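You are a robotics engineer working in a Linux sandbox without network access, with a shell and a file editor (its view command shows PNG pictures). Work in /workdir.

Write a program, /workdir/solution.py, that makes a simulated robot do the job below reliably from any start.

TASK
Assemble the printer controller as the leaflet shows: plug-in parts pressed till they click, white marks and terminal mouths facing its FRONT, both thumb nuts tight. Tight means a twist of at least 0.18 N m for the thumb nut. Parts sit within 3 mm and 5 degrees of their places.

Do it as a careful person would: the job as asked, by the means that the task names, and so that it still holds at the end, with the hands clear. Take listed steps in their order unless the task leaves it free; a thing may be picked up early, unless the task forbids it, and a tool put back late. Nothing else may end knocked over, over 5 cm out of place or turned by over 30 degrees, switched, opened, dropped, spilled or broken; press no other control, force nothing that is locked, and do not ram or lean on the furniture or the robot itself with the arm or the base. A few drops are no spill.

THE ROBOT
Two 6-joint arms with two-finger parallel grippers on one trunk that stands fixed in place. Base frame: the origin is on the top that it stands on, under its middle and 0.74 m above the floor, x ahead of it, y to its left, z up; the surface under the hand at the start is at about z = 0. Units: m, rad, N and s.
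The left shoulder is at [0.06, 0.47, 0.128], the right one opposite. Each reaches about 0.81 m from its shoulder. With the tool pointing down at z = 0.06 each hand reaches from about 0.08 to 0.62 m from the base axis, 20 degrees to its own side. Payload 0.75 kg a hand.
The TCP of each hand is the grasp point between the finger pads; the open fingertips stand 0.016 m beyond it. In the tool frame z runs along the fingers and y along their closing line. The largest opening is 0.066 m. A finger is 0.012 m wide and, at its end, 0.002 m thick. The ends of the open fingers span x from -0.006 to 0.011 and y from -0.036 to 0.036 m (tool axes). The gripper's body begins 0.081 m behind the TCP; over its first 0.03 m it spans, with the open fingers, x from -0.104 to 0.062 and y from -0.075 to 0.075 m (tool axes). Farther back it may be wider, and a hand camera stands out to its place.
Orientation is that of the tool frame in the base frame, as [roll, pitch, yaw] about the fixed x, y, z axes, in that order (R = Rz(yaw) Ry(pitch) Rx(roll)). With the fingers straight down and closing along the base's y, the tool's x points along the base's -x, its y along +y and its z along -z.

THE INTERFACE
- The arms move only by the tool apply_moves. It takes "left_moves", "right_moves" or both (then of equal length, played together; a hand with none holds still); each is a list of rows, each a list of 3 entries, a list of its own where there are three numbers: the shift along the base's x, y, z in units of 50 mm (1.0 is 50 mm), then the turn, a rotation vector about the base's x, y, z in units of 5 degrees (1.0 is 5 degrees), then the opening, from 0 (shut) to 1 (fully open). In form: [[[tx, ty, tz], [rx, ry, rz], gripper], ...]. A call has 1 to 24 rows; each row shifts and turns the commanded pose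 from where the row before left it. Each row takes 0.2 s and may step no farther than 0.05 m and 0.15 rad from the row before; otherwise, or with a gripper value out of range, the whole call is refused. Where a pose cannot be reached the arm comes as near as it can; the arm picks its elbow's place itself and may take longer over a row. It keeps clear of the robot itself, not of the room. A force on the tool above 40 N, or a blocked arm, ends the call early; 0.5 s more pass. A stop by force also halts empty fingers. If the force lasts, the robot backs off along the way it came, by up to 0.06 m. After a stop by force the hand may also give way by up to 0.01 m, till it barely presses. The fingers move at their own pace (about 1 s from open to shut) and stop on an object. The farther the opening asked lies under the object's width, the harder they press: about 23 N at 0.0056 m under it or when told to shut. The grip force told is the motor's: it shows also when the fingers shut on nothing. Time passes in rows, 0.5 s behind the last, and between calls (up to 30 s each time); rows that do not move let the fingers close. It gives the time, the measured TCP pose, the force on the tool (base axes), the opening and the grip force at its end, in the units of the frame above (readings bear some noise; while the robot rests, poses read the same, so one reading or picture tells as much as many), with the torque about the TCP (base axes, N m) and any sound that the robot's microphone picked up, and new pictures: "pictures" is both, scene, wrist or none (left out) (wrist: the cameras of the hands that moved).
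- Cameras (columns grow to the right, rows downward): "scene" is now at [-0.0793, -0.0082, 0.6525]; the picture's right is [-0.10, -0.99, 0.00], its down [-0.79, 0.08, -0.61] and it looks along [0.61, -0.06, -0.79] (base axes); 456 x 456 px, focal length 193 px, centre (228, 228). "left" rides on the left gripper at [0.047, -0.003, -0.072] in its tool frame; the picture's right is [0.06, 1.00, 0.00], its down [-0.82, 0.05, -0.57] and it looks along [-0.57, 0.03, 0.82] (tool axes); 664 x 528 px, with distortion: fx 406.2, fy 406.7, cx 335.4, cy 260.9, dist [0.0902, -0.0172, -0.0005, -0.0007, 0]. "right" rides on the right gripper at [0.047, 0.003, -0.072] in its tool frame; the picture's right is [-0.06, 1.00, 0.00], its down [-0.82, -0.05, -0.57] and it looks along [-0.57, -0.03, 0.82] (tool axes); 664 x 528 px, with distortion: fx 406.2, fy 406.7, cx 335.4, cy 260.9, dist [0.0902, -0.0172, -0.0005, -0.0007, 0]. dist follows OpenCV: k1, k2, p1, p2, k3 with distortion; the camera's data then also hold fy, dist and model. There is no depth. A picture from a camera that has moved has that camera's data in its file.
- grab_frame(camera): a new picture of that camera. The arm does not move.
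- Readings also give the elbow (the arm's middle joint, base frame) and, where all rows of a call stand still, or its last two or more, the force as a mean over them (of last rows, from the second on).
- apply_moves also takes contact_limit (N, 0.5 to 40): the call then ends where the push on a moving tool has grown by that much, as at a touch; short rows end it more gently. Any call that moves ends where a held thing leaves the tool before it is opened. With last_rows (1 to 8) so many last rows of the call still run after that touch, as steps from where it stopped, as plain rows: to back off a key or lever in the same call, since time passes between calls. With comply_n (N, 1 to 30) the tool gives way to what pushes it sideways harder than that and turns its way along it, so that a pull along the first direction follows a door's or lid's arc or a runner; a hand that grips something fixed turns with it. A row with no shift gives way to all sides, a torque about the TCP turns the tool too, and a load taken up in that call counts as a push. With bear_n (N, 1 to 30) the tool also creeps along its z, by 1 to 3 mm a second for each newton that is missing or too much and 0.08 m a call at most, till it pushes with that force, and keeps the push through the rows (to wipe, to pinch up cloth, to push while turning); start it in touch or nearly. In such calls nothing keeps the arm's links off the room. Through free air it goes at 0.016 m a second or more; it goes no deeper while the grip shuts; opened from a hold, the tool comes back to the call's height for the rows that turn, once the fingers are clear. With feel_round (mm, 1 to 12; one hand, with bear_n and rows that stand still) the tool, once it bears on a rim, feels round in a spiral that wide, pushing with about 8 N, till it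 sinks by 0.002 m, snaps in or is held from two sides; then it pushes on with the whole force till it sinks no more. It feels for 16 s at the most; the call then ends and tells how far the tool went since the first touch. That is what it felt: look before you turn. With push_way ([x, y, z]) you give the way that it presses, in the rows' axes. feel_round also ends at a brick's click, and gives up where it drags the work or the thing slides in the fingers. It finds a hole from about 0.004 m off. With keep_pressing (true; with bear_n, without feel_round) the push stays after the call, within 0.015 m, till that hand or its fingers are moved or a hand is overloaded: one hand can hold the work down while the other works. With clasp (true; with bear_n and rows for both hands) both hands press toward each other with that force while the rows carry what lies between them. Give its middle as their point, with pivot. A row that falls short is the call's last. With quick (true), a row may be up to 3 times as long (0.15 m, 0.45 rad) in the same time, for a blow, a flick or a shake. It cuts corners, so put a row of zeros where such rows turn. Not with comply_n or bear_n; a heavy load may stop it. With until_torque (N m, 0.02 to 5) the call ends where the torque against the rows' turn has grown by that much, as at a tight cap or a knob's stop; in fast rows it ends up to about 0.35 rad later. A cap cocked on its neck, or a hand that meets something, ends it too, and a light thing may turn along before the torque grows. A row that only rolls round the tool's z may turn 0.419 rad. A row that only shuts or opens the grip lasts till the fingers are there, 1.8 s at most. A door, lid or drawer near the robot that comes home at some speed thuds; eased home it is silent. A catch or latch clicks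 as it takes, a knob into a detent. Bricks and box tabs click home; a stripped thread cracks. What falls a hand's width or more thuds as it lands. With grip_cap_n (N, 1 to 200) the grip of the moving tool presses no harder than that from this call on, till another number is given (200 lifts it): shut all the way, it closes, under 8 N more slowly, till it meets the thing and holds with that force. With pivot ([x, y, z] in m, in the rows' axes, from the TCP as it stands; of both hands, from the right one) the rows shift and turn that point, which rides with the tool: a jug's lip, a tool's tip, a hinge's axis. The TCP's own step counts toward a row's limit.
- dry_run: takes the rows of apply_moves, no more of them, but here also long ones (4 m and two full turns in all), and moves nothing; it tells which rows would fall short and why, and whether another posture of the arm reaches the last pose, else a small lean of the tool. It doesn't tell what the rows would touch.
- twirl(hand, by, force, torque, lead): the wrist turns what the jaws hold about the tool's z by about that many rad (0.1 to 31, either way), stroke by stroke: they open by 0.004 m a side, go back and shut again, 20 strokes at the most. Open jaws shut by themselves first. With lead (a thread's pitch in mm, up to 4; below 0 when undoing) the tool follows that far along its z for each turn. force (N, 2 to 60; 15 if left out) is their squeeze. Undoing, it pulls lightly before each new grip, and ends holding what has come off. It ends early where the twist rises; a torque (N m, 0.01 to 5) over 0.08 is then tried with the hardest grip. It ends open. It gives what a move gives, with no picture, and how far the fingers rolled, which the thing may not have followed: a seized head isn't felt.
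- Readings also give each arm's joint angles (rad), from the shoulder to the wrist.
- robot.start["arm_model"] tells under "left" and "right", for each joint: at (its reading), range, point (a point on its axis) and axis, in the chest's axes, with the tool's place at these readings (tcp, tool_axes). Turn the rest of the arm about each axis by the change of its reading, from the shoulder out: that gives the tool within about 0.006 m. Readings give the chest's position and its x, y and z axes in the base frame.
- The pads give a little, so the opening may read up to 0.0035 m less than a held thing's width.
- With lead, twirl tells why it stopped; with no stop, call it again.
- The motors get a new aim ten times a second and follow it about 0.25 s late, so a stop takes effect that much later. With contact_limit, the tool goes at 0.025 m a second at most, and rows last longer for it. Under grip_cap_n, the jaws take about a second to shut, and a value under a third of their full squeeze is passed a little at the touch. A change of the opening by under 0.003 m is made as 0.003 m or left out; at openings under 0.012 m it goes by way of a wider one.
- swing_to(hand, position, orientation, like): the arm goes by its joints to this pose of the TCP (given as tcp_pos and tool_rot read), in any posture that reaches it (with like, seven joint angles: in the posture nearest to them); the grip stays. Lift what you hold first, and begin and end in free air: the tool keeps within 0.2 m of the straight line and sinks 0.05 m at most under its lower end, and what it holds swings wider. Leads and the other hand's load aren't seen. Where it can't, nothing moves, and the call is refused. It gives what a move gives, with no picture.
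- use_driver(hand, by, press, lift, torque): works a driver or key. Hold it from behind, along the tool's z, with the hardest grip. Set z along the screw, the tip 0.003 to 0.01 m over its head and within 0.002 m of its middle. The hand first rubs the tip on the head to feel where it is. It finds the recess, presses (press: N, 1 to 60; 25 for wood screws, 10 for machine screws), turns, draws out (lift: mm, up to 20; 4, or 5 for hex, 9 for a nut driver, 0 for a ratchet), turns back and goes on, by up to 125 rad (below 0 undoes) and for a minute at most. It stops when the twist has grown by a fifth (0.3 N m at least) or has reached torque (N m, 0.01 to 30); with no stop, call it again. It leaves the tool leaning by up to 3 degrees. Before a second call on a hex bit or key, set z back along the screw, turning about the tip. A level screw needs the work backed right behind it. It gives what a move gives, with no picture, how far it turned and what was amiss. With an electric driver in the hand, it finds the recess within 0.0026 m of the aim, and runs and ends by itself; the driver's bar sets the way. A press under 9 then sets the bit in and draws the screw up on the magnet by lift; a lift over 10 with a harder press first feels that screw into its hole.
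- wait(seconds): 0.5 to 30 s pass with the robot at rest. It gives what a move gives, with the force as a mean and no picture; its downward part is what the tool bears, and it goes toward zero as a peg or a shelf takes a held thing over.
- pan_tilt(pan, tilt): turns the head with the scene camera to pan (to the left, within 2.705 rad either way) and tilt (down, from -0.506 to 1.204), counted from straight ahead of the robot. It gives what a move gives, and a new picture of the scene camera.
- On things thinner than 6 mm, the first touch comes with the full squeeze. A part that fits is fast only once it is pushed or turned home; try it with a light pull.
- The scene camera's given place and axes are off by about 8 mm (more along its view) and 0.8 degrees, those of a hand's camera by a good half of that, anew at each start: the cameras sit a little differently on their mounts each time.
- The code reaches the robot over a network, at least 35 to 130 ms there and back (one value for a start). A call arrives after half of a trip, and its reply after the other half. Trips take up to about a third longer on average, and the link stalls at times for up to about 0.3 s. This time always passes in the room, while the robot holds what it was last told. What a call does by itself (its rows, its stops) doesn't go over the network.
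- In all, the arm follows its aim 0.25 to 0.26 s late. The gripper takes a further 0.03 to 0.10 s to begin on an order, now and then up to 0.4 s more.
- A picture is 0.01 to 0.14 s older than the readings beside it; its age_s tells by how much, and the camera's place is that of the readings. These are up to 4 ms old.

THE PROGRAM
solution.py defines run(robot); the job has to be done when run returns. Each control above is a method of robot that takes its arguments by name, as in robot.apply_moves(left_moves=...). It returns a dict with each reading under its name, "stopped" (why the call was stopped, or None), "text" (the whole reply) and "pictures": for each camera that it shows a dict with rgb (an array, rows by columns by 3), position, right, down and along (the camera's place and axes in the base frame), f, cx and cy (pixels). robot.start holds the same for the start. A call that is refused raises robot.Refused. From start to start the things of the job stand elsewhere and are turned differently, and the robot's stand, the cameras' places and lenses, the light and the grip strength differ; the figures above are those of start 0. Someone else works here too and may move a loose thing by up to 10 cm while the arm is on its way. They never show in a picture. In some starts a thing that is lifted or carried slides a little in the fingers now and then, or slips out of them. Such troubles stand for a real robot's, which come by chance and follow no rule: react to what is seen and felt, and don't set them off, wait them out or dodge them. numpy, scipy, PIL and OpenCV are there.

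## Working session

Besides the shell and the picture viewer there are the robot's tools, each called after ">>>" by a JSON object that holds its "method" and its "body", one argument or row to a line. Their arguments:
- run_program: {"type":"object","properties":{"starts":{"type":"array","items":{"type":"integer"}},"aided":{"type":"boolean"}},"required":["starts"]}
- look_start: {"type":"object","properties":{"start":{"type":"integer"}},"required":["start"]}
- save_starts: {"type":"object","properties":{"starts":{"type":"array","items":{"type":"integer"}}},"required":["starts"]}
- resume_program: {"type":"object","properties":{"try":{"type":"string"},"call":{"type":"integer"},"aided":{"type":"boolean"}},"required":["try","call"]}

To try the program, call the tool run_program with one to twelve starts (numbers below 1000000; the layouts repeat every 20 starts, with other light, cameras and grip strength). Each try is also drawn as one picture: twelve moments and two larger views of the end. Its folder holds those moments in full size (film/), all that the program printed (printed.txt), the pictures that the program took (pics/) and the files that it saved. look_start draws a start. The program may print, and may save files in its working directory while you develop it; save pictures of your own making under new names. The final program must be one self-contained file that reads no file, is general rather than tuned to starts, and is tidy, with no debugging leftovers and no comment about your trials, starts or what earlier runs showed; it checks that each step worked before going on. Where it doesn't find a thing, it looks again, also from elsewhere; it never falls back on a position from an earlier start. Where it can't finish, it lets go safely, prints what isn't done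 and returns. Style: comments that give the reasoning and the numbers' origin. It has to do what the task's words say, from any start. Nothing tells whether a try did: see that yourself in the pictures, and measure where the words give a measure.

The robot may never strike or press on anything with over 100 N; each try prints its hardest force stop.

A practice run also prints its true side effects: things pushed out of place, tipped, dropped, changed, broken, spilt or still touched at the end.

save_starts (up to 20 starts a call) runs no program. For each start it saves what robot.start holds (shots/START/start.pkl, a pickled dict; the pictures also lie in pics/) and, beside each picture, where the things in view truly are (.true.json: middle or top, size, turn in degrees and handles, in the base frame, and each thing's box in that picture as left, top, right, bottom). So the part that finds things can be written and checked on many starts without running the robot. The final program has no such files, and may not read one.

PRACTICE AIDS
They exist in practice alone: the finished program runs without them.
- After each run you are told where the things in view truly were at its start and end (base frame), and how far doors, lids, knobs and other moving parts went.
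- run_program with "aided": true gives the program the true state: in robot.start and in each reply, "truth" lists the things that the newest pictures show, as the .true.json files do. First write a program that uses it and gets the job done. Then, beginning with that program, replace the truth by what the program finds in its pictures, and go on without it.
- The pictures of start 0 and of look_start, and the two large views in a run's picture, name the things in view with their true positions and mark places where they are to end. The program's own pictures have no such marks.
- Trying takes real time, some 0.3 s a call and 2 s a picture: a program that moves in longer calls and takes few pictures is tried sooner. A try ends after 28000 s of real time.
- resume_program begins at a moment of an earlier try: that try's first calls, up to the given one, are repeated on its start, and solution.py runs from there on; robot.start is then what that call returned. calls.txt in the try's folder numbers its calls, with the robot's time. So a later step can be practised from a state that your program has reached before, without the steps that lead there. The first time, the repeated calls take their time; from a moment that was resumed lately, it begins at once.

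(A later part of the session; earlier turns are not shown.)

```bash
cd /workdir && cat src/a_math.py src/b_solid.py src/c_models.py
```

```text
import copy
import functools

import cv2
import numpy as np
from scipy.optimize import least_squares
from scipy.spatial.transform import Rotation

MM = 1e-3
DEG = np.pi / 180
X, Y, Z = np.eye(3)


# ------------------------------------------------------------------ poses
# A pose is a 4 x 4 matrix; most helpers also take stacks of them.

def rot(vector):
    vector = np.array(vector, float)
    return Rotation.from_rotvec(vector.reshape(-1, 3)).as_matrix().reshape(vector.shape + (3,))


def rotvec(R):
    return Rotation.from_matrix(np.array(R).reshape(-1, 3, 3)).as_rotvec().reshape(R.shape[:-1])


def about(axis, angle):
    return rot(np.multiply.outer(angle, axis))


def pose(R=np.eye(3), p=(0, 0, 0)):
    T = np.zeros(np.broadcast_shapes(np.shape(R)[:-2], np.shape(p)[:-1]) + (4, 4))
    T[..., :3, :3], T[..., :3, 3], T[..., 3, 3] = R, p, 1
    return T


def inv(T):
    Rt = np.swapaxes(T[..., :3, :3], -1, -2)
    return pose(Rt, -(Rt @ T[..., :3, 3:])[..., 0])


def app(T, points):
    return np.asarray(points) @ np.swapaxes(T[..., :3, :3], -1, -2) + (
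        T[:3, 3] if T.ndim == 2 else T[..., None, :3, 3])


def shifted(T, by):
    return pose(p=by) @ T


def flat(x, y, z, yaw):
    return pose(about(Z, yaw), (x, y, z))


def yaw_of(T):
    return np.arctan2(T[1, 0], T[0, 0])


def norm(v):
    return np.linalg.norm(v, axis=-1)


def unit(v):
    return v / np.maximum(norm(v), 1e-12)[..., None]


def angle(a, b):
    return np.arccos(np.clip(np.sum(unit(a) * unit(b), -1), -1, 1))


def turn_onto(a, b):
    """The smallest rotation that takes direction a to direction b."""
    return rot(unit(np.cross(a, b + 1e-9 * (X + Y))) * angle(a, b)[..., None])


def blend(A, B, shares):
    """Poses on the straight way from A to B."""
    shares = np.asarray(shares, float)[:, None]
    turn = rotvec(B[:3, :3] @ A[:3, :3].T)
    return pose(rot(shares * turn) @ A[:3, :3], A[:3, 3] + shares * (B[:3, 3] - A[:3, 3]))


# ------------------------------------------------------------- kinematics
# Both arms are the same chain, Rz Ry Ry Rz Ry Rz; lengths and ranges are
# those of robot.start["arm_model"].
SHOULDER = {"left": np.array([.06, .47, .128]), "right": np.array([.06, -.47, .128])}
UPPER_ARM, FOREARM, HAND = np.array([.05955, 0, .3]), .3, .1998
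Q_MIN = np.array([-3.054, -1.815, .035, -3.054, -1.832, -3.054])
Q_MAX = np.array([3.054, 1.221, 3.106, 3.054, 2.199, 3.054])
DOWN = about(Y, np.pi)


def chain(side, q):
    """Tool pose, joint axes and a point on each axis."""
    R, axes = np.eye(3), []
    frames = []
    for j, axis in enumerate((Z, Y, Y, Z, Y, Z)):
        R = R @ about(axis, q[..., j])
        frames.append(R)
        axes.append(R @ axis)
    elbow = SHOULDER[side] + frames[1] @ UPPER_ARM
    wrist = elbow + FOREARM * axes[3]
    points = np.broadcast_arrays(SHOULDER[side], SHOULDER[side], elbow, wrist, wrist, wrist)
    return pose(R, wrist + HAND * axes[5]), np.stack(axes, -2), np.stack(points, -2)


def fk(side, q):
    return chain(side, q)[0]


def jacobian(side, q):
    T, axes, points = chain(side, q)
    return np.vstack([np.cross(axes, T[:3, 3] - points).T, axes.T])


def ik(side, T):
    """Joint angles with the elbow up and the wrist bent down; beyond reach the arm is straight."""
    w = T[..., :3, 3] - HAND * T[..., :3, 2] - SHOULDER[side]
    upper, crank = norm(UPPER_ARM), np.arctan2(UPPER_ARM[0], UPPER_ARM[2])
    cos = (norm(w) ** 2 - upper ** 2 - FOREARM ** 2) / (2 * upper * FOREARM)
    bend = np.arccos(np.clip(cos, -1, 1))
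    q1 = np.arctan2(w[..., 1], w[..., 0])
    lift = np.arctan2(norm(w[..., :2]), w[..., 2]) - np.arctan2(
        FOREARM * np.sin(bend), upper + FOREARM * np.cos(bend))
    W = about(Y, -lift - bend) @ about(Z, -q1) @ T[..., :3, :3]
    return np.stack([q1, lift - crank, bend + crank, np.arctan2(W[..., 1, 2], W[..., 0, 2]),
                     np.arccos(np.clip(W[..., 2, 2], -1, 1)),
                     np.arctan2(W[..., 2, 1], -W[..., 2, 0])], -1)


# ----------------------------------------------------------------- solids
# Every thing is a union of convex pieces, each of one material. Pieces are
# given in mm as a lower and an upper outline, both anticlockwise.
ANY, BLUE, PURPLE, GREEN, RED, BRASS, DARK, WHITE, GREY, HIDDEN = range(10)


def loft(lower, upper, material, smooth=False):
    return np.array(lower, float), np.array(upper, float), material, smooth


def outline(x0, x1, y0, y1, z):
    return [(x0, y0, z), (x1, y0, z), (x1, y1, z), (x0, y1, z)]


def oblong(x, y, wide, deep, z):
    return outline(x - wide / 2, x + wide / 2, y - deep / 2, y + deep / 2, z)


def block(x, y, wide, deep, z0, z1, material):
    return loft(oblong(x, y, wide, deep, z0), oblong(x, y, wide, deep, z1), material)


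def rod(x, y, width, z0, z1, material, top=None, sides=16):
    a = np.arange(sides) * 2 * np.pi / sides
    rings = [np.c_[x + r * np.cos(a), y + r * np.sin(a), np.full(sides, z)]
             for r, z in ((width * .505, z0), ((top or width) * .505, z1))]
    return loft(*rings, material, smooth=sides > 8)


def walls(x, y, wide, deep, thick, z0, z1, material):
    return ([block(x + s * (wide - thick) / 2, y, thick, deep, z0, z1, material) for s in (-1, 1)]
            + [block(x, y + s * (deep - thick) / 2, wide, thick, z0, z1, material) for s in (-1, 1)])


def moved(pieces, T, material=None):
    return [(app(T, lo * MM) / MM, app(T, hi * MM) / MM, m if material is None else material, smooth)
            for lo, hi, m, smooth in pieces]


class Solid:
    """Pieces made ready for ray casting and for comparing their edges with a picture."""

    def __init__(self, pieces, step=1.0):
        self.pieces = pieces
        normals, anchors, materials, ends, sides, soft, rows = [], [], [], [], [], [], []
        for lo, hi, material, smooth in pieces:
            n, first = len(lo), len(materials)
            k, lo_next, hi_next = first + np.arange(n), np.roll(lo, -1, 0), np.roll(hi, -1, 0)
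            up = np.cross(lo[1] - lo[0], lo[2] - lo[1])
            normals += [np.cross(lo_next - lo, hi - lo), [-up, up]]
            anchors += [lo, [lo[0], hi[0]]]
            materials += [material] * (n + 2)
            rows.append(first + np.minimum(np.arange(18), n + 1))
            ends += [np.stack(pair, 1) for pair in ((lo, lo_next), (hi, hi_next), (lo, hi))]
            sides += [np.c_[k, np.full(n, first + n)], np.c_[k, np.full(n, first + n + 1)],
                      np.c_[k, np.roll(k, 1)]]
            soft += [False] * 2 * n + [smooth] * n
        self.normals = unit(np.vstack(normals))
        self.offsets = np.sum(self.normals * np.vstack(anchors), 1) * MM
        self.materials = np.array(materials + [ANY])      # face -1 is the background
        self.faces_of = np.array(rows)
        self.corners = np.vstack([np.vstack(p[:2]) for p in pieces]) * MM
        self.starts = np.cumsum([0] + [2 * len(p[0]) for p in pieces[:-1]])
        self.middle = (self.corners.min(0) + self.corners.max(0)) / 2
        self.radius = norm(self.corners - self.middle).max()
        ends, sides = np.vstack(ends) * MM, np.vstack(sides)
        along = ends[:, 1] - ends[:, 0]
        counts = np.round(norm(along) / (step * MM)).astype(int) * (self.materials[sides[:, 0]] != HIDDEN)
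        self.edge = np.repeat(np.arange(len(ends)), counts)
        self.share = np.concatenate([(np.arange(c) + .5) / max(c, 1) for c in counts])
        self.ends = ends
        self.points = ends[self.edge, 0] + along[self.edge] * self.share[:, None]
        self.tangents = unit(along)[self.edge]
        self.sides, self.soft = sides[self.edge], np.array(soft)[self.edge]

    def gaps(self, M):
        """Below zero for the faces that look toward the camera; M is solid to camera."""
        gap = self.offsets + self.normals @ M[:3, :3].T @ M[:3, 3]
        return np.where(abs(gap) < 1e-7, 1e-7, gap)

    def cast(self, M, rays):
        """Depth and face where each ray (x, y, 1) first meets the solid.

        Along a ray the inverse depth of a plane is linear in x and y; a convex
        piece is entered at its farthest front plane, if no back plane is nearer.
        """
        gap = self.gaps(M)
        planes = (self.normals @ M[:3, :3].T / gap[:, None]).astype(np.float32)
        corners = app(M, self.corners)
        spread = (corners[:, :2] / np.maximum(corners[:, 2:], 1e-4)).astype(np.float32)
        lo, hi = np.minimum.reduceat(spread, self.starts), np.maximum.reduceat(spread, self.starts)
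        x, y = rays[:, 0].astype(np.float32), rays[:, 1].astype(np.float32)
        piece, ray = np.nonzero((x >= lo[:, :1]) & (x <= hi[:, :1]) & (y >= lo[:, 1:]) & (y <= hi[:, 1:]))
        faces = self.faces_of[piece]
        near = planes[faces, 0] * x[ray, None] + planes[faces, 1] * y[ray, None] + planes[faces, 2]
        front = gap[faces] < 0
        entries = np.where(front, near, np.float32(np.inf))
        which, entry = entries.argmin(1), entries.min(1)
        hit = np.flatnonzero((entry > np.where(front, np.float32(0), near).max(1)) & np.isfinite(entry))
        hit = hit[np.argsort(entry[hit])]
        nearness, face = np.full(len(x), 1e-3), np.full(len(x), -1)
        nearness[ray[hit]], face[ray[hit]] = entry[hit], faces[hit, which[hit]]
        return 1 / nearness, face

    def edges(self, view, M):
        """The edge points that show: index, normal in the picture, material on either side."""
        front = (self.gaps(M) < 0)[self.sides]
        i = np.flatnonzero(np.where(self.soft, front[:, 0] != front[:, 1], front.any(1)))
        P = app(M, self.points[i])
        keep = view.shows(P)
        i, P = i[keep], P[keep]
        px = view.project(P)
        normal = unit(view.project(P + 1e-4 * self.tangents[i] @ M[:3, :3].T) - px)[:, ::-1] * [1, -1]
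        depth, face = self.cast(M, view.rays(np.vstack([px, px - normal, px + normal])))
        depth, face = depth.reshape(3, -1), face.reshape(3, -1)[1:]
        material = self.materials[face]
        flush = (np.sum(self.normals[face[0]] * self.normals[face[1]], 1) > .9) & (
            abs(depth[1] - depth[2]) < .012 * depth[1])
        unseen = (material[0] == material[1]) & (flush | (face < 0).all(0)) | (material == HIDDEN).any(0)
        keep = (depth[0] > P[:, 2] - .3 * MM) & ~unseen
        return i[keep], normal[keep], material[:, keep]


# ----------------------------------------------------------------- models
# The sizes (mm) were measured on the parts themselves. Frames: x to the right
# and y to the back as seen from the FRONT, z up.
KIT_TOP = 9 * MM
POCKETS = ([(155 + 46 * k, 30, 23, 25) for k in range(5)] + [(175, -35, 22, 28)]
           + [(x, -35, 9, 21) for x in (250, 305)] + [(165 + 50 * k, -100, 20, 14) for k in range(4)])
KIT = [block(0, 0, 740, 300, -9, 0, GREY), block(-5, -137.5, 110, 15, 0, .05, WHITE)] + [
    wall for x, y, wide, deep in POCKETS for wall in walls(x, y, wide + .3, deep + .3, 2.3, 0, 9, DARK)]


def chassis(P):
    return ([block(0, 0, 216, 148, 0, P['t'], DARK)] + walls(0, 0, P['w'], P['d'], P['wt'], P['t'], P['h'], DARK)
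            + [block(0, k * P['r'], P['rl'], P['rw'], P['t'], P['rh'], DARK) for k in (-1, 0, 1)]
            + [piece for x in (-84, 84) for piece in (
                rod(x, 40, P['hd'], P['t'], P['hh'], BRASS, sides=6), rod(x, 40, P['sd'], P['hh'], P['sh'], GREY))])
PC = dict(t=6, w=200, d=132.3, wt=3.3, h=16.5, r=54.6, rl=186, rw=7.2, rh=13, hd=13.1, hh=13, sd=5.6, sh=64)


def board(P):
    p = [block(0, 0, 192, 124, -2, 0, GREEN)]
    for k in range(5):
        x = (k - 2) * 27
        p += walls(x, 42, P['dw'], P['dd'], P['dt'], 0, P['dh'], DARK) + [block(x, P['my'], P['mw'], P['md'], 0, .05, WHITE)]
    p += walls(-66, -2, P['nw'], P['nd'], P['dt'], 0, P['dh'], DARK) + [block(-66, P['nmy'], P['mw'], P['md'], 0, .05, WHITE)]
    p += walls(46, -2, P['fw'], P['fd'], P['ft'], 0, P['fh'], RED) + walls(74, -2, P['fw'], P['fd'], P['ft'], 0, P['fh'], BLUE)
    for k in range(4):
        p += walls((k - 1.5) * 36, -44, P['tw'], P['td'], P['tt'], 0, P['th'], GREEN)
    p += [block(P['cx'], P['cy'], P['cw'], P['cw'], 0, P['ch'], DARK)]
    for s in (-1, 1):
        p += [rod(s * 84, 40, P['hd'], 0, .05, GREY), rod(s * 84, P['ky'], P['kd'], 0, P['kh'], DARK)]
    p += [block(0, P['sy'], 8 * P['sp'] + P['st'], P['sd'], 0, P['sb'], GREY)]
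    return p + [block((k - 4) * P['sp'], P['sy'], P['st'], P['sd'], P['sb'], P['sh'], GREY) for k in range(9)]
PB = dict(dw=22, dd=23.8, dt=2, dh=7, my=28.3, mw=14.4, md=3.6, nw=20.8, nd=26.8, nmy=-17, fw=8.2, fd=20, ft=1.8, fh=7.5,
 tw=19.2, td=13.1, tt=1.8, th=7.5, cx=-35, cy=-3, cw=14.4, ch=.6, hd=7.3, ky=-44, kd=7, kh=9, sy=-3.1, sp=4.3, st=1.8, sd=17.8, sb=4.6, sh=22)


def bridge(P):
    return [block(0, 0, 192, 44, 0, P['t'], RED), block(0, 0, P['fw'], P['fw'], P['t'], P['fh'], DARK),
            rod(0, 0, P['cd'], P['t'], P['fh'] + .05, GREY)] + [rod(x, 0, P['hd'], 0, P['t'] + .05, GREY) for x in (-84, 84)]
PF = dict(t=4, fw=40, fh=16, cd=13.5, hd=7.5)


def finger_section(z, width):
    """A finger's cross-section at the tool's z: it widens from its tip toward the slide."""
    back = 16 - z
    return outline(-1.6 - .366 * back, 8.5 + .172 * back,
                   width / 2 + .1 * back, width / 2 + 1.5 + .52 * back, z)


def fingers(width):
    """Both fingers in the tool frame at this opening (mm). Only their ends have clear edges."""
    a = np.arange(16) * np.pi / 8
    ring = np.c_[15.5 + 9.5 * np.cos(a), np.full(16, width / 2), -43 - 9.5 * np.sin(a)]
    one = [loft(finger_section(-24, width), finger_section(16, width), DARK),
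           loft(finger_section(-62, width), finger_section(-24, width), HIDDEN),
           loft(ring + [0, 5, 0], ring + [0, 60, 0], HIDDEN, True),
           block(-2, width / 2 + 38, 50, 60, -64, -46, HIDDEN)]
    return one + [(lo[::-1] * [1, -1, 1], hi[::-1] * [1, -1, 1], m, s) for lo, hi, m, s in one]


LEAFLET = moved([block(0, 0, 426, 2, 0, 305, WHITE)], pose(about(X, -29 * DEG)))
CHASSIS, BOARD, BRIDGE = chassis(PC), board(PB), bridge(PF)
HALF_TURN = pose(about(Z, np.pi))
LANDMARKS = {"kit": Solid(KIT, 2.5), "chassis": Solid(CHASSIS, 2.5), "board": Solid(BOARD, 2), "bridge": Solid(BRIDGE, 1.5)}


def driver(P):
    return [block(0, 0, P['pw'], P['pd'], 0, P['z1'], DARK), block(0, 0, P['w'], P['d'], P['z1'], P['z2'], PURPLE),
            block(0, P['my'], P['mw'], P['md'], P['z2'], P['z2'] + .05, WHITE), block(0, P['hy'], 4 * P['fp'] + P['ft'], P['hd'], P['z2'], P['z3'], BLUE)
            ] + [block(k * P['fp'], P['hy'], P['ft'], P['hd'], P['z3'], P['z4'], BLUE) for k in range(-2, 3)]
PD = dict(pw=17, pd=19, z1=6, w=21.1, d=24.9, z2=7.7, my=-10.3, mw=14.3, md=4, hy=1.4, fp=3.18, ft=1.45, hd=14.7, z3=11, z4=20.3)


def module(P):
    return [block(0, 0, P['pw'], P['pd'], 0, 6, DARK), block(0, 0, P['w'], P['d'], 6, P['z2'], BLUE),
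            block(0, P['my'], P['mw'], P['md'], P['z2'], P['z2'] + .05, WHITE), block(0, P['hy'], P['hw'], P['hd'], P['z2'], P['z4'], GREY)]
PN = dict(pw=16, pd=22, w=22, d=28.9, z2=7.7, my=-12.4, mw=14.2, md=4, hy=1.85, hw=17.5, hd=19.8, z4=17.2)


def fuse(P, colour=RED):
    return [block(0, 0, P['t'], P['w'], P['z1'], 19, colour), block(0, 0, P['ct'], P['cw'], P['cz'], P['z1'], colour)] + [
        block(0, y * P['by'], P['bt'], P['bw'], P['z0'], P['z1'], GREY) for y in (-1, 1)]
PU = dict(t=6, w=19, z1=6.4, ct=3, cw=5, cz=2.7, by=5, bt=1.5, bw=4.8, z0=0)


def terminal(P):
    return ([block(0, 0, P['w'], P['d'], P['z1'], 22, GREEN), block(0, P['py'], P['pw'], P['pd'], P['z0'], P['z1'], GREEN)]
            + [piece for s in (-1, 1) for piece in (block(s * P['mx'], -P['d'] / 2, P['mw'], .1, P['m0'], P['m1'], DARK),
                                                   rod(s * P['sx'], P['sy'], P['sd'], 21, 22.05, GREY))])
PT = dict(w=18, d=13, z1=7, py=0, pw=14, pd=8, z0=0, mx=4.3, mw=5.5, m0=10, m1=17, sx=4.3, sy=0, sd=4.5)


def pillar(P):
    return [rod(0, 0, P['d'], 0, P['h'], WHITE), rod(0, 0, P['hd'], -.05, P['h'] + .05, GREY)]
PP = dict(d=14, h=34, hd=6.6)


def nut(P):
    return [rod(0, 0, P['d'], P['z0'], P['z1'], DARK), rod(0, 0, P['cd'], 0, P['z0'], DARK), rod(0, 0, P['bd'], -.05, P['z1'] + .05, BRASS), rod(0, 0, P['hd'], -.1, P['z1'] + .1, GREY)]
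PK = dict(d=25.6, z0=5, z1=15, cd=14, bd=9, hd=6.5)
```

```bash
cd /workdir && cat src/d_view.py src/e_overview.py
```

```text
# --------------------------------------------------------------- pictures

def ramp(value, lo, hi):
    return np.clip((value - lo) / (hi - lo), 0, 1)


def tint_of(colours):
    """Brightness, and the tint as red against green and blue against yellow."""
    r, g, b = np.moveaxis(colours, -1, 0)
    light = (r + g + b) / 3
    return light, np.stack([r - g, b - (r + g) / 2], -1) / (3 * light[..., None] + .12)


def likeness(colours):
    """How well each colour fits each material, from 0 to 1, along a new last axis.

    Colours are in units of the kit board's own colour, which takes out the
    camera's cast and gain. Shading then changes only the brightness, and glare
    or blur only the saturation, so the coloured materials go by their hue.
    """
    light, shade = tint_of(colours)
    u, v = np.moveaxis(shade, -1, 0)
    strength, hue = np.hypot(u, v), np.arctan2(v, u) / DEG

    def tint(middle, half, least):
        off = abs((hue - middle + 180) % 360 - 180)
        return ramp(strength, .5 * least, 1.4 * least) * ramp(off, half + 7, half - 7)

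    plain = ramp(strength, .2, .1)
    nothing = np.zeros_like(light)
    return np.stack([nothing, tint(108, 24, .14), tint(54, 28, .11), tint(205, 38, .1), tint(-33, 18, .26),
                     tint(-64, 14, .22), plain * ramp(light, .75, .35),
                     ramp(strength, .12, .06) * ramp(light, .9, 1.3), ramp(strength, .1, .04), nothing], -1)


class View:
    """An undistorted picture with the camera's pose and the pixels that nothing hides."""
    lens_maps = {}

    def __init__(self, picture, T, white=(160, 160, 160)):
        self.T, self.white = T, np.float32(white)
        self.f = np.array([picture["f"], picture.get("fy", picture["f"])])
        self.c = np.array([picture["cx"], picture["cy"]])
        rgb = np.ascontiguousarray(picture["rgb"][..., :3])
        self.size = np.array(rgb.shape[1::-1])
        lens = (*self.f, *self.c, *picture.get("dist", (0, 0, 0, 0)))
        if lens not in self.lens_maps:
            K = np.array([[lens[0], 0, lens[2]], [0, lens[1], lens[3]], [0, 0, 1]])
            self.lens_maps[lens] = cv2.initUndistortRectifyMap(
                K, np.array(lens[4:], float), None, K, rgb.shape[1::-1], cv2.CV_32FC2)[0]
        source = self.lens_maps[lens]
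        self.rgb = cv2.GaussianBlur(cv2.remap(rgb, source, None, cv2.INTER_CUBIC), (0, 0), .6)
        self.free = self.lit = ((source > 4) & (source < self.size - 5)).all(2).astype(np.uint8)

    def project(self, P):
        return P[..., :2] / np.maximum(P[..., 2:], 1e-4) * self.f + self.c

    def pixels(self, world_points):
        return self.project(app(inv(self.T), world_points))

    def rays(self, px):
        return np.concatenate([(px - self.c) / self.f, np.ones(px.shape[:-1] + (1,))], -1)

    def on_level(self, px, z):
        way = self.rays(px) @ self.T[:3, :3].T
        return self.T[:3, 3] + way * (z - self.T[2, 3]) / np.minimum(way[..., 2:], -.05)

    def is_free(self, px):
        u, v = np.moveaxis(np.clip(px + .5, 0, self.size - 1).astype(int), -1, 0)
        return self.free[v, u] > 0

    def shows(self, P):
        return (P[..., 2] > .015) & self.is_free(self.project(P))

    def colours(self, px):
        count = px[..., 0].size
        grid = np.resize(np.float32(px).reshape(-1, 2), (count // 1024 + 1, 1024, 2))
        found = cv2.remap(self.rgb, grid, None, cv2.INTER_LINEAR).reshape(-1, 3)[:count]
        return found.reshape(px.shape[:-1] + (3,)) / self.white

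    def cover(self, pieces, M, margin=3):
        """Mask of the pixels that these pieces cover, with a margin in pixels."""
        mask = np.zeros_like(self.free)
        for lo, hi, _, _ in pieces:
            P = app(M, np.vstack([lo, hi]) * MM)
            ahead = P[:, 2] > .01
            if ahead.any():
                a, b = P[ahead][:, None], P[~ahead][None]
                cuts = a + (b - a) * ((a[..., 2:] - .01) / (a[..., 2:] - b[..., 2:]))
                px = self.project(np.vstack([P[ahead], cuts.reshape(-1, 3)]))
                cv2.fillConvexPoly(mask, cv2.convexHull(np.int32(np.round(px))), 1)
        return cv2.dilate(mask, cv2.getStructuringElement(cv2.MORPH_ELLIPSE, (2 * margin + 1,) * 2))

    def hide(self, pieces, M, margin=3):
        self.free = self.free & (1 - self.cover(pieces, M, margin))


def seek_edges(view, px, normal, material, reach):
    """How far along its normal each expected edge lies in the picture, and how sure that is.

    Of the steps in colour within reach, the one is taken whose two sides look
    most like the materials that belong there. Otherwise the close edges of a
    socket's wall or of a fin would all settle on the same strong step.
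    """
    steps = np.arange(-reach - 2, reach + 3)
    line = px[:, None] + steps[None, :, None] * normal[:, None]
    colours, rows = view.colours(line), np.arange(len(px))
    fits = likeness(colours)
    first, second = fits[rows, :, material[0]], fits[rows, :, material[1]]
    lead = first - second
    gate = .15 + (lead[:, :-4] + lead[:, 1:-3] - lead[:, 3:-1] - lead[:, 4:]) / 2
    crease = (material[0] == material[1]) & (material[0] != ANY) & (material[0] < DARK)
    gate[crease] = .4 * np.minimum(first[crease, :-4], first[crease, 4:])
    slope = norm(colours[:, 2:] - colours[:, :-2]) / 2
    left, middle, right = slope[:, :-2], slope[:, 1:-1], slope[:, 2:]
    merit = (middle >= left) * (middle > right) * view.is_free(line[:, 2:-2]) * np.sqrt(middle) * gate
    best = (merit * np.exp(-(steps[2:-2] / reach) ** 2)).argmax(1)
    left, middle, right, merit = (a[rows, best] for a in (left, middle, right, merit))
    fine = np.clip(.5 * (left - right) / np.minimum(left - 2 * middle + right, -1e-6), -.5, .5)
    return best - reach + fine, ramp(middle, .015, .06) * ramp(merit, 0, .1)


def nudge(T, step, pivot):
    """T shifted by step[:3] and turned by step[3:] about the pivot."""
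    R = rot(step[3:])
    return pose(R, pivot - R @ pivot + step[:3]) @ T


def gap_between(T, T0, pivot):
    """The step that nudges T0 into T."""
    D = T @ inv(T0)
    return np.concatenate([(D[..., :3, :3] @ pivot[..., None])[..., 0] + D[..., :3, 3] - pivot,
                           rotvec(D[..., :3, :3])], -1)


class Fit:
    """The pose at which a solid's edges lie on those of one or more pictures.

    leeway tells how far (m, rad) it may well be from the first guess; it holds
    the pose in the ways that the pictures leave open. T is the result, agreed
    the share of edge points found within a pixel and count their number, and
    firmness the information on a nudge about pivot.
    """

    def __init__(self, solid, views, T, reaches=(6, 4, 3, 2), leeway=(.01, .3), pivot=None):
        self.T, self.agreed, self.count = T, 0., 0
        self.pivot = app(T, solid.middle) if pivot is None else pivot
        self.firmness = np.zeros((6, 6))
        hold = np.repeat(leeway, 6 // len(leeway)) ** -2.
        for reach in reaches:
            found = [self.match(solid, view, reach) for view in views]
            found = [f for f in found if f is not None]
            if not found:
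                return
            for scale in (.5, .33, .25):
                misses, J, sure = (np.concatenate(a) for a in zip(*(self.misses(*f[:-1]) for f in found)))
                # Neighbouring points share their errors: each counts like a miss of 2 pixels.
                weight = sure / (1 + (misses / max(.7, scale * reach)) ** 2) ** 2 / 4
                self.firmness = J.T @ (J * weight[:, None])
                pull = J.T @ (weight * misses) - hold * gap_between(self.T, T, self.pivot)
                self.T = nudge(self.T, np.linalg.solve(self.firmness + np.diag(hold), pull), self.pivot)
            # A crease within one material may well be too faint to see; it counts only where it shows.
            due = (sure > .2) | np.concatenate([f[-1] for f in found])
            self.count = due.sum()
            self.agreed = np.sum((abs(misses) < 1) & (sure > .2)) / max(self.count, 1)

    @property
    def merit(self):
        return self.count * (2 * self.agreed - 1)

    def match(self, solid, view, reach):
        M = inv(view.T) @ self.T
        i, normal, material = solid.edges(view, M)
        if len(i) < 8:
            return None
        px = view.project(app(M, solid.points[i]))
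        off, sure = seek_edges(view, px, normal, material, reach)
        return view, solid.points[i], normal, px + off[:, None] * normal, sure, material[0] != material[1]

    def misses(self, view, points, normal, target, sure):
        world = app(self.T, points)
        P = app(inv(view.T), world)
        slope = normal * view.f / P[:, 2:]
        slope = np.c_[slope, -np.sum(slope * P[:, :2], 1) / P[:, 2]] @ view.T[:3, :3].T
        return (np.sum((target - view.project(P)) * normal, 1),
                np.c_[slope, np.cross(world - self.pivot, slope)], sure)


def grid(*axes):
    return np.stack(np.meshgrid(*axes, indexing="ij"), -1).reshape(-1, len(axes))


def best_changes(view, things, changes, count=1):
    """Of many changes to the camera frame, those under which the things' colours fall into place.

    things are pairs of a solid and its pose. The test is a coarse one, made a
    few pixels to either side of each edge, to bring Fit within its reach.
    """
    points, normals, materials = [], [], []
    for solid, T in things:
        M = inv(view.T) @ T
        i, normal, material = solid.edges(view, M)
        keep = material[0] != material[1]
        points.append(app(M, solid.points[i[keep]]))
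        normals.append(normal[keep])
        materials.append(material.T[keep])
    points, normals, materials = np.vstack(points), np.vstack(normals), np.vstack(materials)
    if len(points) < 20:
        return []
    few = np.linspace(0, len(points) - 1, min(len(points), 250)).astype(int)
    points, normals, (a, b) = points[few], normals[few], materials[few].T
    fits = likeness(cv2.GaussianBlur(view.rgb, (0, 0), 1.5)[::2, ::2] / view.white) * view.free[::2, ::2, None]
    scores = []
    for some in np.array_split(changes, len(changes) // 1000 + 1):
        px, score = view.project(app(some, points)), 0
        for side in (-1, 1):
            u, v = np.moveaxis(np.clip(px + 3 * side * normals, 0, view.size - 1).astype(int) // 2, -1, 0)
            score = score + side * (fits[v, u, b] - fits[v, u, a]).mean(1)
        scores.append(score)
    scores, best = np.concatenate(scores), []
    probe = view.project(app(changes, points[::50]))
    for _ in range(count):
        k = scores.argmax()
        best.append(changes[k])
        scores[norm(probe - probe[k]).max(1) < 15] = -9
    return best


# --------------------------------------------------------------- overview
CELL = 4 * MM       # about one pixel of the head camera
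TABLE_X, TABLE_Y = np.arange(0, .8, CELL), np.arange(-.64, .64, CELL)


def given_pose(picture):
    u, _, v = np.linalg.svd(np.array([picture["right"], picture["down"], picture["along"]]).T)
    return pose(u @ v, picture["position"])


def bare_colour(colours):
    """The kit board's own colour among pixels on it: the things on it are darker."""
    light = colours.min(1)
    low, high = np.percentile(light, [55, 90])
    return np.float32(np.median(colours[(light >= low) & (light <= high)], 0))


def laid_flat(view, z):
    return view.colours(view.pixels(grid(TABLE_X, TABLE_Y, [z]))).reshape(len(TABLE_X), -1, 3)


def oblong_in(match, wide, deep, z):
    """Merit and pose of the oblong that has the most of the match inside and the least round it."""
    half = int(np.hypot(wide, deep) / 2 * MM / CELL) + 5
    steps, tried = np.arange(-half, half + 1) * CELL / MM, []
    spots = grid(steps, steps).reshape(len(steps), -1, 2)
    for yaw in np.arange(-180, 0, 2) * DEG:
        out = (abs(spots @ about(Z, yaw)[:2, :2]) - [wide / 2, deep / 2]).max(-1)
        inside, rim = ramp(out, 2, -2), ramp(out, -2, 2) * (out < 16)
        merit = cv2.filter2D(np.float32(match), -1, inside / inside.sum() - rim / rim.sum(),
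                             borderType=cv2.BORDER_CONSTANT)
        i, j = np.unravel_index(merit.argmax(), merit.shape)
        tried.append((merit[i, j], TABLE_X[i], TABLE_Y[j], yaw))
    merit, x, y, yaw = max(tried)
    return merit, flat(x, y, z, yaw)


def overview(picture):
    """Rough poses of the large things from the head camera, or None; half turns are left open."""
    near, tried = (TABLE_X[:, None] < .56) & (abs(TABLE_Y) < .46), []
    for farther in (-.04, -.02, 0, .02, .04):       # the camera's place is least sure along its view
        view = View(picture, given_pose(picture) @ pose(p=farther * Z))
        colours = laid_flat(view, KIT_TOP)
        tint = colours / (colours.sum(2, keepdims=True) + .05)
        # About half of what lies within reach is wooden table, the warmer half.
        warmth = tint[..., 0] - tint[..., 2]
        table = np.median(tint[near & (warmth > np.percentile(warmth[near], 60))], 0)
        tried.append((*oblong_in(ramp(norm(tint - table), .03, .06), 740, 300, KIT_TOP), view, colours))
    merit, kit, view, colours = max(tried, key=lambda t: t[0])
    out = (abs(app(inv(kit), grid(TABLE_X, TABLE_Y, [0]))[:, :2]) - [.37, .15]).max(1).reshape(near.shape)
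    view.white = view.white * bare_colour(colours[out < 0])
    view.T = kit @ inv(Fit(Solid(KIT[:1], 4), [view], kit, (4, 3, 2), (.01, .02)).T) @ view.T
    fits = likeness(laid_flat(view, .02)) * (out < .08)[..., None]
    found = {"kit": (merit, kit), "chassis": oblong_in(fits[..., DARK], 216, 148, KIT_TOP),
             "board": oblong_in(fits[..., GREEN], 192, 124, .021),
             "bridge": oblong_in(fits[..., RED] + fits[..., BRASS], 192, 44, .019)}
    if min(merit for merit, _ in found.values()) < .25:
        return None
    return view, {name: T for name, (_, T) in found.items()}


def find_leaflet(view, kit):
    """The leaflet leans on the table somewhere behind the kit board."""
    solid = Solid(LEAFLET, 4)
    fits = [Fit(solid, [view], kit @ pose(p=(x, y, -KIT_TOP)), (8, 5, 3, 2), (.03, .03, 1e-5, 1e-5, 1e-5, .05))
            for x in np.arange(-.15, .16, .03) for y in (.18, .22)]
    return max(fits, key=lambda fit: fit.agreed)
```

```bash
cd /workdir && cat src/f_calibration.py src/g_room.py src/h_arm.py
```

```text
# ------------------------------------------------------------ calibration

class Kinematics:
    """Where an arm's tool and camera truly are, given the joint angles that it reads.

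    The errors are an offset in each joint, a shift and turn of the camera on
    its mount and a shift and turn of the shoulder. SPREAD holds their usual
    sizes; together they make the millimetres and 2 to 6 degrees of the data sheet.
    """
    SPREAD = np.r_[np.array([1.5, .7, .7, 4, 1.5, 1.5]) * DEG, [5 * MM] * 3, [.4 * DEG] * 3,
                   6 * MM, 6 * MM, 3 * MM, [.4 * DEG] * 3]

    def __init__(self, side, given_mount):
        self.side, self.given_mount, self.white = side, given_mount, np.float32([160] * 3)
        self.set_errors(np.zeros(18))

    def set_errors(self, errors):
        self.errors = errors
        self.mount = self.given_mount @ pose(rot(errors[9:12]), errors[6:9])
        self.base = nudge(np.eye(4), errors[12:18], SHOULDER[self.side])

    def tool_at(self, q):
        return self.base @ fk(self.side, q + self.errors[:6])

    def camera_at(self, q):
        return self.tool_at(q) @ self.mount

    def joints_for(self, T):
        return ik(self.side, inv(self.base) @ T) - self.errors[:6]


class Shot(View):
    """A hand camera's picture, with the joint angles and the opening it was taken at."""

    def __init__(self, arm, picture, q, width):
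        super().__init__(picture, None)
        self.arm, self.q, self.width = arm, q, width
        self.refresh()

    def refresh(self):
        """Take over what is now known of the arm."""
        self.T, self.white, self.free = self.arm.camera_at(self.q), self.arm.white, self.lit
        self.hide(fingers(self.width / MM), inv(self.arm.mount), 6)
        return self


class Sighting:
    """A fitted thing as the camera saw it, and how far that can be trusted in each way."""

    def __init__(self, name, shot, fit):
        self.name, self.arm, self.q = name, shot.arm, shot.q
        self.M, self.pivot = inv(shot.T) @ fit.T, app(inv(shot.T), fit.pivot)
        R = np.kron(np.eye(2), shot.T[:3, :3])
        # However sharp the picture, the error model itself is good to 0.3 mm and 0.1 degrees only.
        doubt = np.linalg.inv(R.T @ fit.firmness @ R + np.eye(6)) + np.diag(np.repeat([.3 * MM, .1 * DEG], 3) ** 2)
        self.scale = np.linalg.cholesky(np.linalg.inv(doubt)).T


def adjust(arms, places, rough, sightings):
    """The arms' errors and the places of the things on the table that explain all sightings best."""
    names = list(places)
    # The head camera's rough places share a large error and have small ones of their own.
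    spread = np.r_[np.tile(Kinematics.SPREAD, len(arms)), .03, .03, .03, np.tile([.004, .004, .03], len(names))]
    groups = [[s for s in sightings if s.arm is arm] for arm in arms]
    groups = [[np.array([getattr(s, key) for s in group]) for key in ("q", "M", "pivot", "scale", "name")]
              for group in groups]

    def misses(values):
        errors, moves = np.split(values * spread, [18 * len(arms)])
        shared, *own_moves = [flat(x, y, 0, yaw) for x, y, yaw in moves.reshape(-1, 3)]
        for name, move in zip(names, own_moves):
            places[name] = shared @ rough[name] @ move
        out = [values]
        for arm, own, (q, M, pivot, scale, seen) in zip(arms, errors.reshape(-1, 18), groups):
            arm.set_errors(own)
            if len(q):
                tools = arm.tool_at(q)
                things = np.array([places.get(name, tool) for name, tool in zip(seen, tools)])
                D = inv(tools @ arm.mount) @ things @ inv(M)
                gap = np.c_[np.einsum("nij,nj->ni", D[:, :3, :3], pivot) + D[:, :3, 3] - pivot, rotvec(D[:, :3, :3])]
                miss = np.einsum("nij,nj->ni", scale, gap)
                size = np.sum(miss ** 2, 1, keepdims=True) / 30 + 1e-9      # a false match counts little
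                out.append((miss * np.sqrt(np.log1p(size) / size)).ravel())
        return np.concatenate(out)

    guess = np.r_[np.concatenate([arm.errors for arm in arms]), np.zeros(3 + 3 * len(names))] / spread
    return misses(least_squares(misses, guess, method="lm", ftol=1e-4).x)[len(guess):].reshape(-1, 6)


def sight_fingers(shots):
    """The open fingers show where the camera sits on its mount.

    They stay put and are dark, so the brightest of several pictures outlines them best.
    """
    view = copy.copy(shots[0])
    view.rgb, view.free = np.max([shot.rgb for shot in shots], 0), view.lit
    solid, steps = Solid(fingers(view.width / MM), .3), np.arange(-15, 16) * MM
    tool = view.T @ inv(view.arm.mount)
    change = best_changes(view, [(solid, tool)], pose(p=grid(steps, steps, steps[::2])))[0]
    fit = Fit(solid, [view], view.T @ change @ inv(view.T) @ tool, (8, 5, 3, 2), (.004, .006), app(tool, .01 * Z))
    return [Sighting("fingers", view, fit)] if fit.agreed > .5 else []


def sight_landmarks(shot, places, votes, rough):
    """Sightings of the large things in one picture.

    With a rough arm the picture is first swung until their colours fall into
    place. Each is tried both ways round; votes count which way fitted better.
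    """
    changes = [np.eye(4)]
    if rough:
        swing = np.arange(-10, 10.1, .8) * DEG
        things = [(LANDMARKS[name], T) for name, T in places.items()]
        changes += best_changes(shot, things, pose(rot(grid(swing, swing, swing[::2]))), 2)
    tried = []
    for change in changes:
        found = {}
        for name, T in places.items():
            ways = [T, T @ HALF_TURN] if abs(votes[name]) < 200 and name != "bridge" else [T]
            found[name] = [Fit(LANDMARKS[name], [shot], shot.T @ change @ inv(shot.T) @ way,
                               (12, 8, 5, 3, 2) if rough else (5, 3, 2), (.01, .04)) for way in ways]
        tried.append((sum(max(0, *(fit.merit for fit in fits)) for fits in found.values()), found))
    sightings = []
    for name, fits in max(tried, key=lambda t: t[0])[1].items():
        best = max(fits, key=lambda fit: fit.merit)
        if best.count > 50 and best.agreed > .55:
            votes[name] += fits[0].merit - fits[-1].merit
            if best is not fits[0]:
                best.T = best.T @ HALF_TURN
            sightings.append(Sighting(name, shot, best))
    return sightings


# -------------------------------------------------------------- obstacles

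def skin(pieces, step):
    """Points (m) about step mm apart along the pieces' edges and over their faces."""
    points = []
    for lo, hi, _, _ in pieces:
        for share in np.linspace(0, 1, int(norm(hi - lo).max() / step) + 2):
            ring = lo + share * (hi - lo)
            rings = [ring]
            if share in (0, 1):
                middle = ring.mean(0)
                rings = [middle + s * (ring - middle)
                         for s in np.linspace(1, 0, int(np.ptp(ring, axis=0)[:2].min() / 2 / step) + 1, endpoint=False)]
            for ring in rings:
                for a, b in zip(ring, np.roll(ring, -1, 0)):
                    points.append(np.linspace(a, b, int(norm(b - a) / step) + 1, endpoint=False))
    return np.vstack(points) * MM


FINGER_SKIN = np.vstack([
    skin([loft(finger_section(0, 0), finger_section(16, 0), DARK)], 3),
    skin([loft(finger_section(-30, 0), finger_section(-3, 0), DARK)], 6),
    skin([loft(outline(-30, 28, 5, 30, -62), outline(-19, 27, 4, 28, -33), DARK)], 9)])
# The slide, the camera, the block opposite it and the wrist.
PALM_SKIN = skin([block(-3.5, 0, 63, 150, -95, -62, DARK), block(45, 0, 34, 30, -92, -68, DARK),
                  block(-76, 0, 82, 52, -135, -88, DARK), rod(0, 0, 84, -235, -95, DARK, sides=8)], 18)


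def hand_skin(width):
    finger = FINGER_SKIN + [0, width / 2, 0]
    return np.vstack([finger, finger * [1, -1, 1], PALM_SKIN])


# The head's pole and the arms' feet and first links.
ROBOT = [rod(0, 0, 70, 0, 700, DARK), rod(0, 0, 110, 0, 40, DARK)] + [
    piece for y in (-470, 470) for piece in (rod(60, y, 245, 0, 25, DARK), rod(60, y, 150, 0, 190, DARK))]


class Room:
    """A map of how high things stand, in cells of 1 mm, to keep the hands clear of them."""
    CORNER, SHAPE = np.array([-.2, -.7]), (1050, 1400)
    MARGINS = (1, 2, 4, 8, 16, 32)      # mm

    def __init__(self, things, base=None):
        self.heights = np.zeros(self.SHAPE, np.float32) if base is None else base.heights.copy()
        self.grown = {}
        for pieces, T in things:
            for lo, hi, _, _ in pieces:
                lo, hi = app(T, lo * MM), app(T, hi * MM)
                # A long slanting piece is drawn in slices, lest all of it count as high as its top.
                slices = np.linspace(0, 1, int(norm((hi - lo).mean(0)[:2]) / .004) + 2)
                for a, b in zip(slices, slices[1:]):
                    self.draw(np.vstack([lo + a * (hi - lo), lo + b * (hi - lo)]))

    def draw(self, corners):
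        cells = (corners[:, :2] - self.CORNER) / MM
        first = np.maximum(cells.min(0).astype(int), 0)
        last = np.maximum(cells.max(0).astype(int) + 2, 0)
        patch = self.heights[first[0]:last[0], first[1]:last[1]]
        if patch.size:
            mask = np.zeros(patch.shape, np.uint8)
            cv2.fillConvexPoly(mask, cv2.convexHull(np.int32(np.round(cells - first)[:, ::-1])), 1)
            np.maximum(patch, mask * np.float32(corners[:, 2].max()), out=patch)

    def height(self, points, margin=0):
        """The highest top within margin mm of each point."""
        if margin not in self.grown:
            shape = cv2.MORPH_ELLIPSE if margin < 10 else cv2.MORPH_RECT
            self.grown[margin] = cv2.dilate(self.heights, cv2.getStructuringElement(shape, (2 * margin + 1,) * 2))
        cells = np.clip((points[..., :2] - self.CORNER) / MM + .5, 0, np.array(self.SHAPE) - 1).astype(int)
        return self.grown[margin][cells[..., 0], cells[..., 1]]

    def clear(self, points, margin, above=None):
        """Whether all points of each set keep margin mm beside things and above mm over them."""
        return (points[..., 2] - self.height(points, margin)).min(-1) >= (margin if above is None else above) * MM

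    def in_sight(self, eyes, points):
        """Whether nothing stands between each eye and each point, the last 15 mm left out."""
        way = unit(eyes[:, None] - points)
        steps = np.array([.015, .022, .03, .04, .05, .065, .08, .1])[:, None]
        line = points[:, None] + way[:, :, None] * steps
        return (line[..., 2] > self.height(line)).all(-1)


# ------------------------------------------------------------------- arms

class Trouble(Exception):
    """A step did not work; it may be tried again."""


def read_pose(reply, side):
    return pose(Rotation.from_euler("xyz", reply[side + "_tool_rot"]).as_matrix(), reply[side + "_tcp_pos"])


def usable(q, spare=0.):
    """Within the joints' ranges and away from the straight elbow and the straight wrist."""
    low, high = Q_MIN + .08 + spare, Q_MAX - .08 - spare
    low[2], low[3], high[3], low[4] = .5 + spare, -1.9, 1.9, .3 + spare
    return ((q > low) & (q < high)).all(-1)


class Arm(Kinematics):
    """One arm, moved joint by joint.

    Each joint is a spring with friction: it stays where it is until its command
    leads it by more than its band. So the commands run one band ahead of the
    wanted path, and slack tracks how far each command now leads its joint.
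    """
    FINE = .0007        # rad; smaller corrections are lost in the readings' rounding
    OPEN = .066

    def __init__(self, robot, side):
        super().__init__(side, inv(read_pose(robot.start, side)) @ given_pose(robot.start["pictures"][side]))
        self.robot, self.band, self.slack = robot, np.array([2.7, 8.5, 9.7, 6.6, 6, 6]) * 1e-3, np.zeros(6)
        self.opening, self.load = self.OPEN, np.zeros((0, 3))
        self.note(robot.start)

    def note(self, reply):
        self.reply, self.q = reply, ik(self.side, read_pose(reply, self.side))
        self.width = reply[self.side + "_grip_width"]
        return reply

    @property
    def tool(self):
        return self.tool_at(self.q)

    def skin(self):
        """Points on the hand and on what it holds, in the tool frame."""
        return np.vstack([hand_skin(max(self.width, self.opening)), self.load])

    def send(self, aims, rest=0, **options):
        """Command these joint angles, one a row; rest rows stand still after them."""
        poses = [fk(self.side, self.q + self.slack)]
        for T in fk(self.side, np.array(aims)):
            gap = gap_between(T, poses[-1], poses[-1][:3, 3])
            parts = int(max(norm(gap[:3]) / .048, norm(gap[3:]) / .145)) + 1
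            poses += list(blend(poses[-1], T, np.arange(1, parts + 1) / parts))
        poses += poses[-1:] * rest
        rows = [[((B[:3, 3] - A[:3, 3]) / .05).tolist(), (rotvec(B[:3, :3] @ A[:3, :3].T) / (5 * DEG)).tolist(),
                 float(self.opening / self.OPEN)] for A, B in zip(poses, poses[1:])]
        calls = np.array_split(np.arange(len(rows)), (len(rows) - 1) // 24 + 1)
        for call in calls:
            self.note(self.robot.apply_moves(**{self.side + "_moves": [rows[k] for k in call]}, **options))
            self.slack = aims[-1] - self.q
            trace("send", side=self.side, aim=aims[-1], q=self.q, reply=self.reply["text"], stopped=self.reply["stopped"])  #dev
            if self.reply["stopped"]:
                self.slack = np.zeros(6)
                break
        return self.reply

    def aims_along(self, path):
        aims, slack, last = [], np.clip(self.slack, -self.band, self.band), self.q
        for q in path:
            moving = abs(q - last) > self.FINE
            slack, last = np.where(moving, np.sign(q - last) * self.band, slack), np.where(moving, q, last)
            aims.append(last + slack)
        return aims

    def follow(self, path, rest=1):
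        """Go along a path of joint angles through free air."""
        if self.send(self.aims_along(path), rest)["stopped"]:
            raise Trouble(f"the {self.side} arm was stopped: {self.reply['stopped']}")
        self.slack = np.clip(self.slack, -self.band, self.band)

    def line_to(self, T, pace=.012):
        """Joint angles along the straight way to a tool pose, pace m to a row and slowing at the end."""
        gap = gap_between(T, self.tool, self.tool[:3, 3])
        rows = int(max(norm(gap[:3]) / pace, norm(gap[3:]) / (8 * pace)) * 1.3) + 1
        return self.joints_for(blend(self.tool, T, np.sin(np.arange(1, rows + 1) / rows * np.pi / 2)))

    def slide_to(self, T, pace=.012, rest=1):
        self.follow(self.line_to(T, pace), rest)

    def miss(self, T, point):
        """How far (m) a point of the tool is from where it would be at T, a degree counting as 0.3 mm."""
        gap = gap_between(self.tool, T, app(T, point))
        return np.hypot(norm(gap[:3]), norm(gap[3:]) / DEG * .3 * MM)

    def settle(self, T, point=.012 * Z, within=.5 * MM, tries=6):
        """Correct the joints until the point of the tool is where T has it."""
        goal, extra = self.joints_for(T), np.zeros(6)
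        for _ in range(tries):
            if self.miss(T, point) < within:
                break
            before, due = self.q, abs(goal - self.q) > self.FINE
            self.follow([goal + due * extra * np.sign(goal - self.q)])
            extra = np.where(due & (abs(self.q - before) < self.FINE / 2), extra + .001, 0)
        return self.miss(T, point)

    def set_opening(self, opening, **options):
        self.opening = min(opening, self.OPEN)
        return self.send([self.q + self.slack], **options)

    def look(self):
        reply = self.send([self.q + self.slack], pictures="wrist")
        return Shot(self, reply["pictures"][self.side], self.q, self.width)

    def route(self, room, goal, margin=16):
        """A clear path to these joint angles: the straight one, arched over things as far as needed."""
        skin = self.skin()
        ends = self.tool_at(np.array([self.q, goal]))
        way = self.tool_at(np.linspace(self.q, goal, 12))
        turn = norm(rotvec(way[1:, :3, :3] @ inv(way[:-1])[:, :3, :3])).sum()
        length = norm(np.diff(way[:, :3, 3], axis=0)).sum()
        for arch in (0, .08, .16, .25, .4, .6):
            rows = int(max((length + arch) / .03, turn / .11)) + 3
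            t = np.linspace(0, 1, 3 * rows + 1)[1:, None]
            t = np.clip(t - np.sin(2 * np.pi * t) / (4 * np.pi), 0, 1)      # gentle start and stop
            lift = np.minimum(1, 2.5 * np.sin(np.pi * t)) * arch
            across = np.clip((t - .5) * (1 + .4 * (arch > 0)) + .5, 0, 1)
            path = self.q + across * (goal - self.q) + lift * [0, -1, 0, 0, 1, 0]
            path[:, 4] = np.minimum(path[:, 4], Q_MAX[4] - .08)
            tools = self.tool_at(path)
            # Close to either end the hand may be as near to things as it is there.
            away = np.min([norm(tools[:, :3, 3] - end[:3, 3]) for end in ends], 0) / MM
            allowed = np.clip(2 ** np.floor(np.log2(away / 2 + 1)), 1, margin).astype(int)
            if all(room.clear(app(tools[allowed == m], skin), m).all() for m in set(allowed.tolist())):
                return path[2::3]
        return None

    def travel(self, room, goal, margin=16):
        path = self.route(room, goal, margin)
        if path is None:
            raise Trouble(f"no clear way for the {self.side} arm")
        self.follow(path)

    def viewpoints(self, room, targets, distance, margin=16, seed=0):
        """Reachable, clear joint angles that show each target beyond the fingertips, and their cameras."""
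        rng, n = np.random.default_rng(seed), len(targets)
        R = (about(Z, rng.uniform(-np.pi, np.pi, n)) @ about(X, rng.uniform(-20, 20, n) * DEG)
             @ about(Y, rng.uniform(-15, 35, n) * DEG) @ DOWN)
        ahead = app(self.mount, distance * unit(np.array([0, -.25, 1])))
        q = self.joints_for(pose(R, targets - R @ ahead))
        q = q[usable(q, .05)]
        q = q[room.clear(app(self.tool_at(q), self.skin()[::3]), margin, 1.5 * margin)]
        return q, self.camera_at(q)

    def effort(self, q):
        return abs((q - self.q) * [1.5, 1.5, 1, .7, .7, .5]).max(-1)
```

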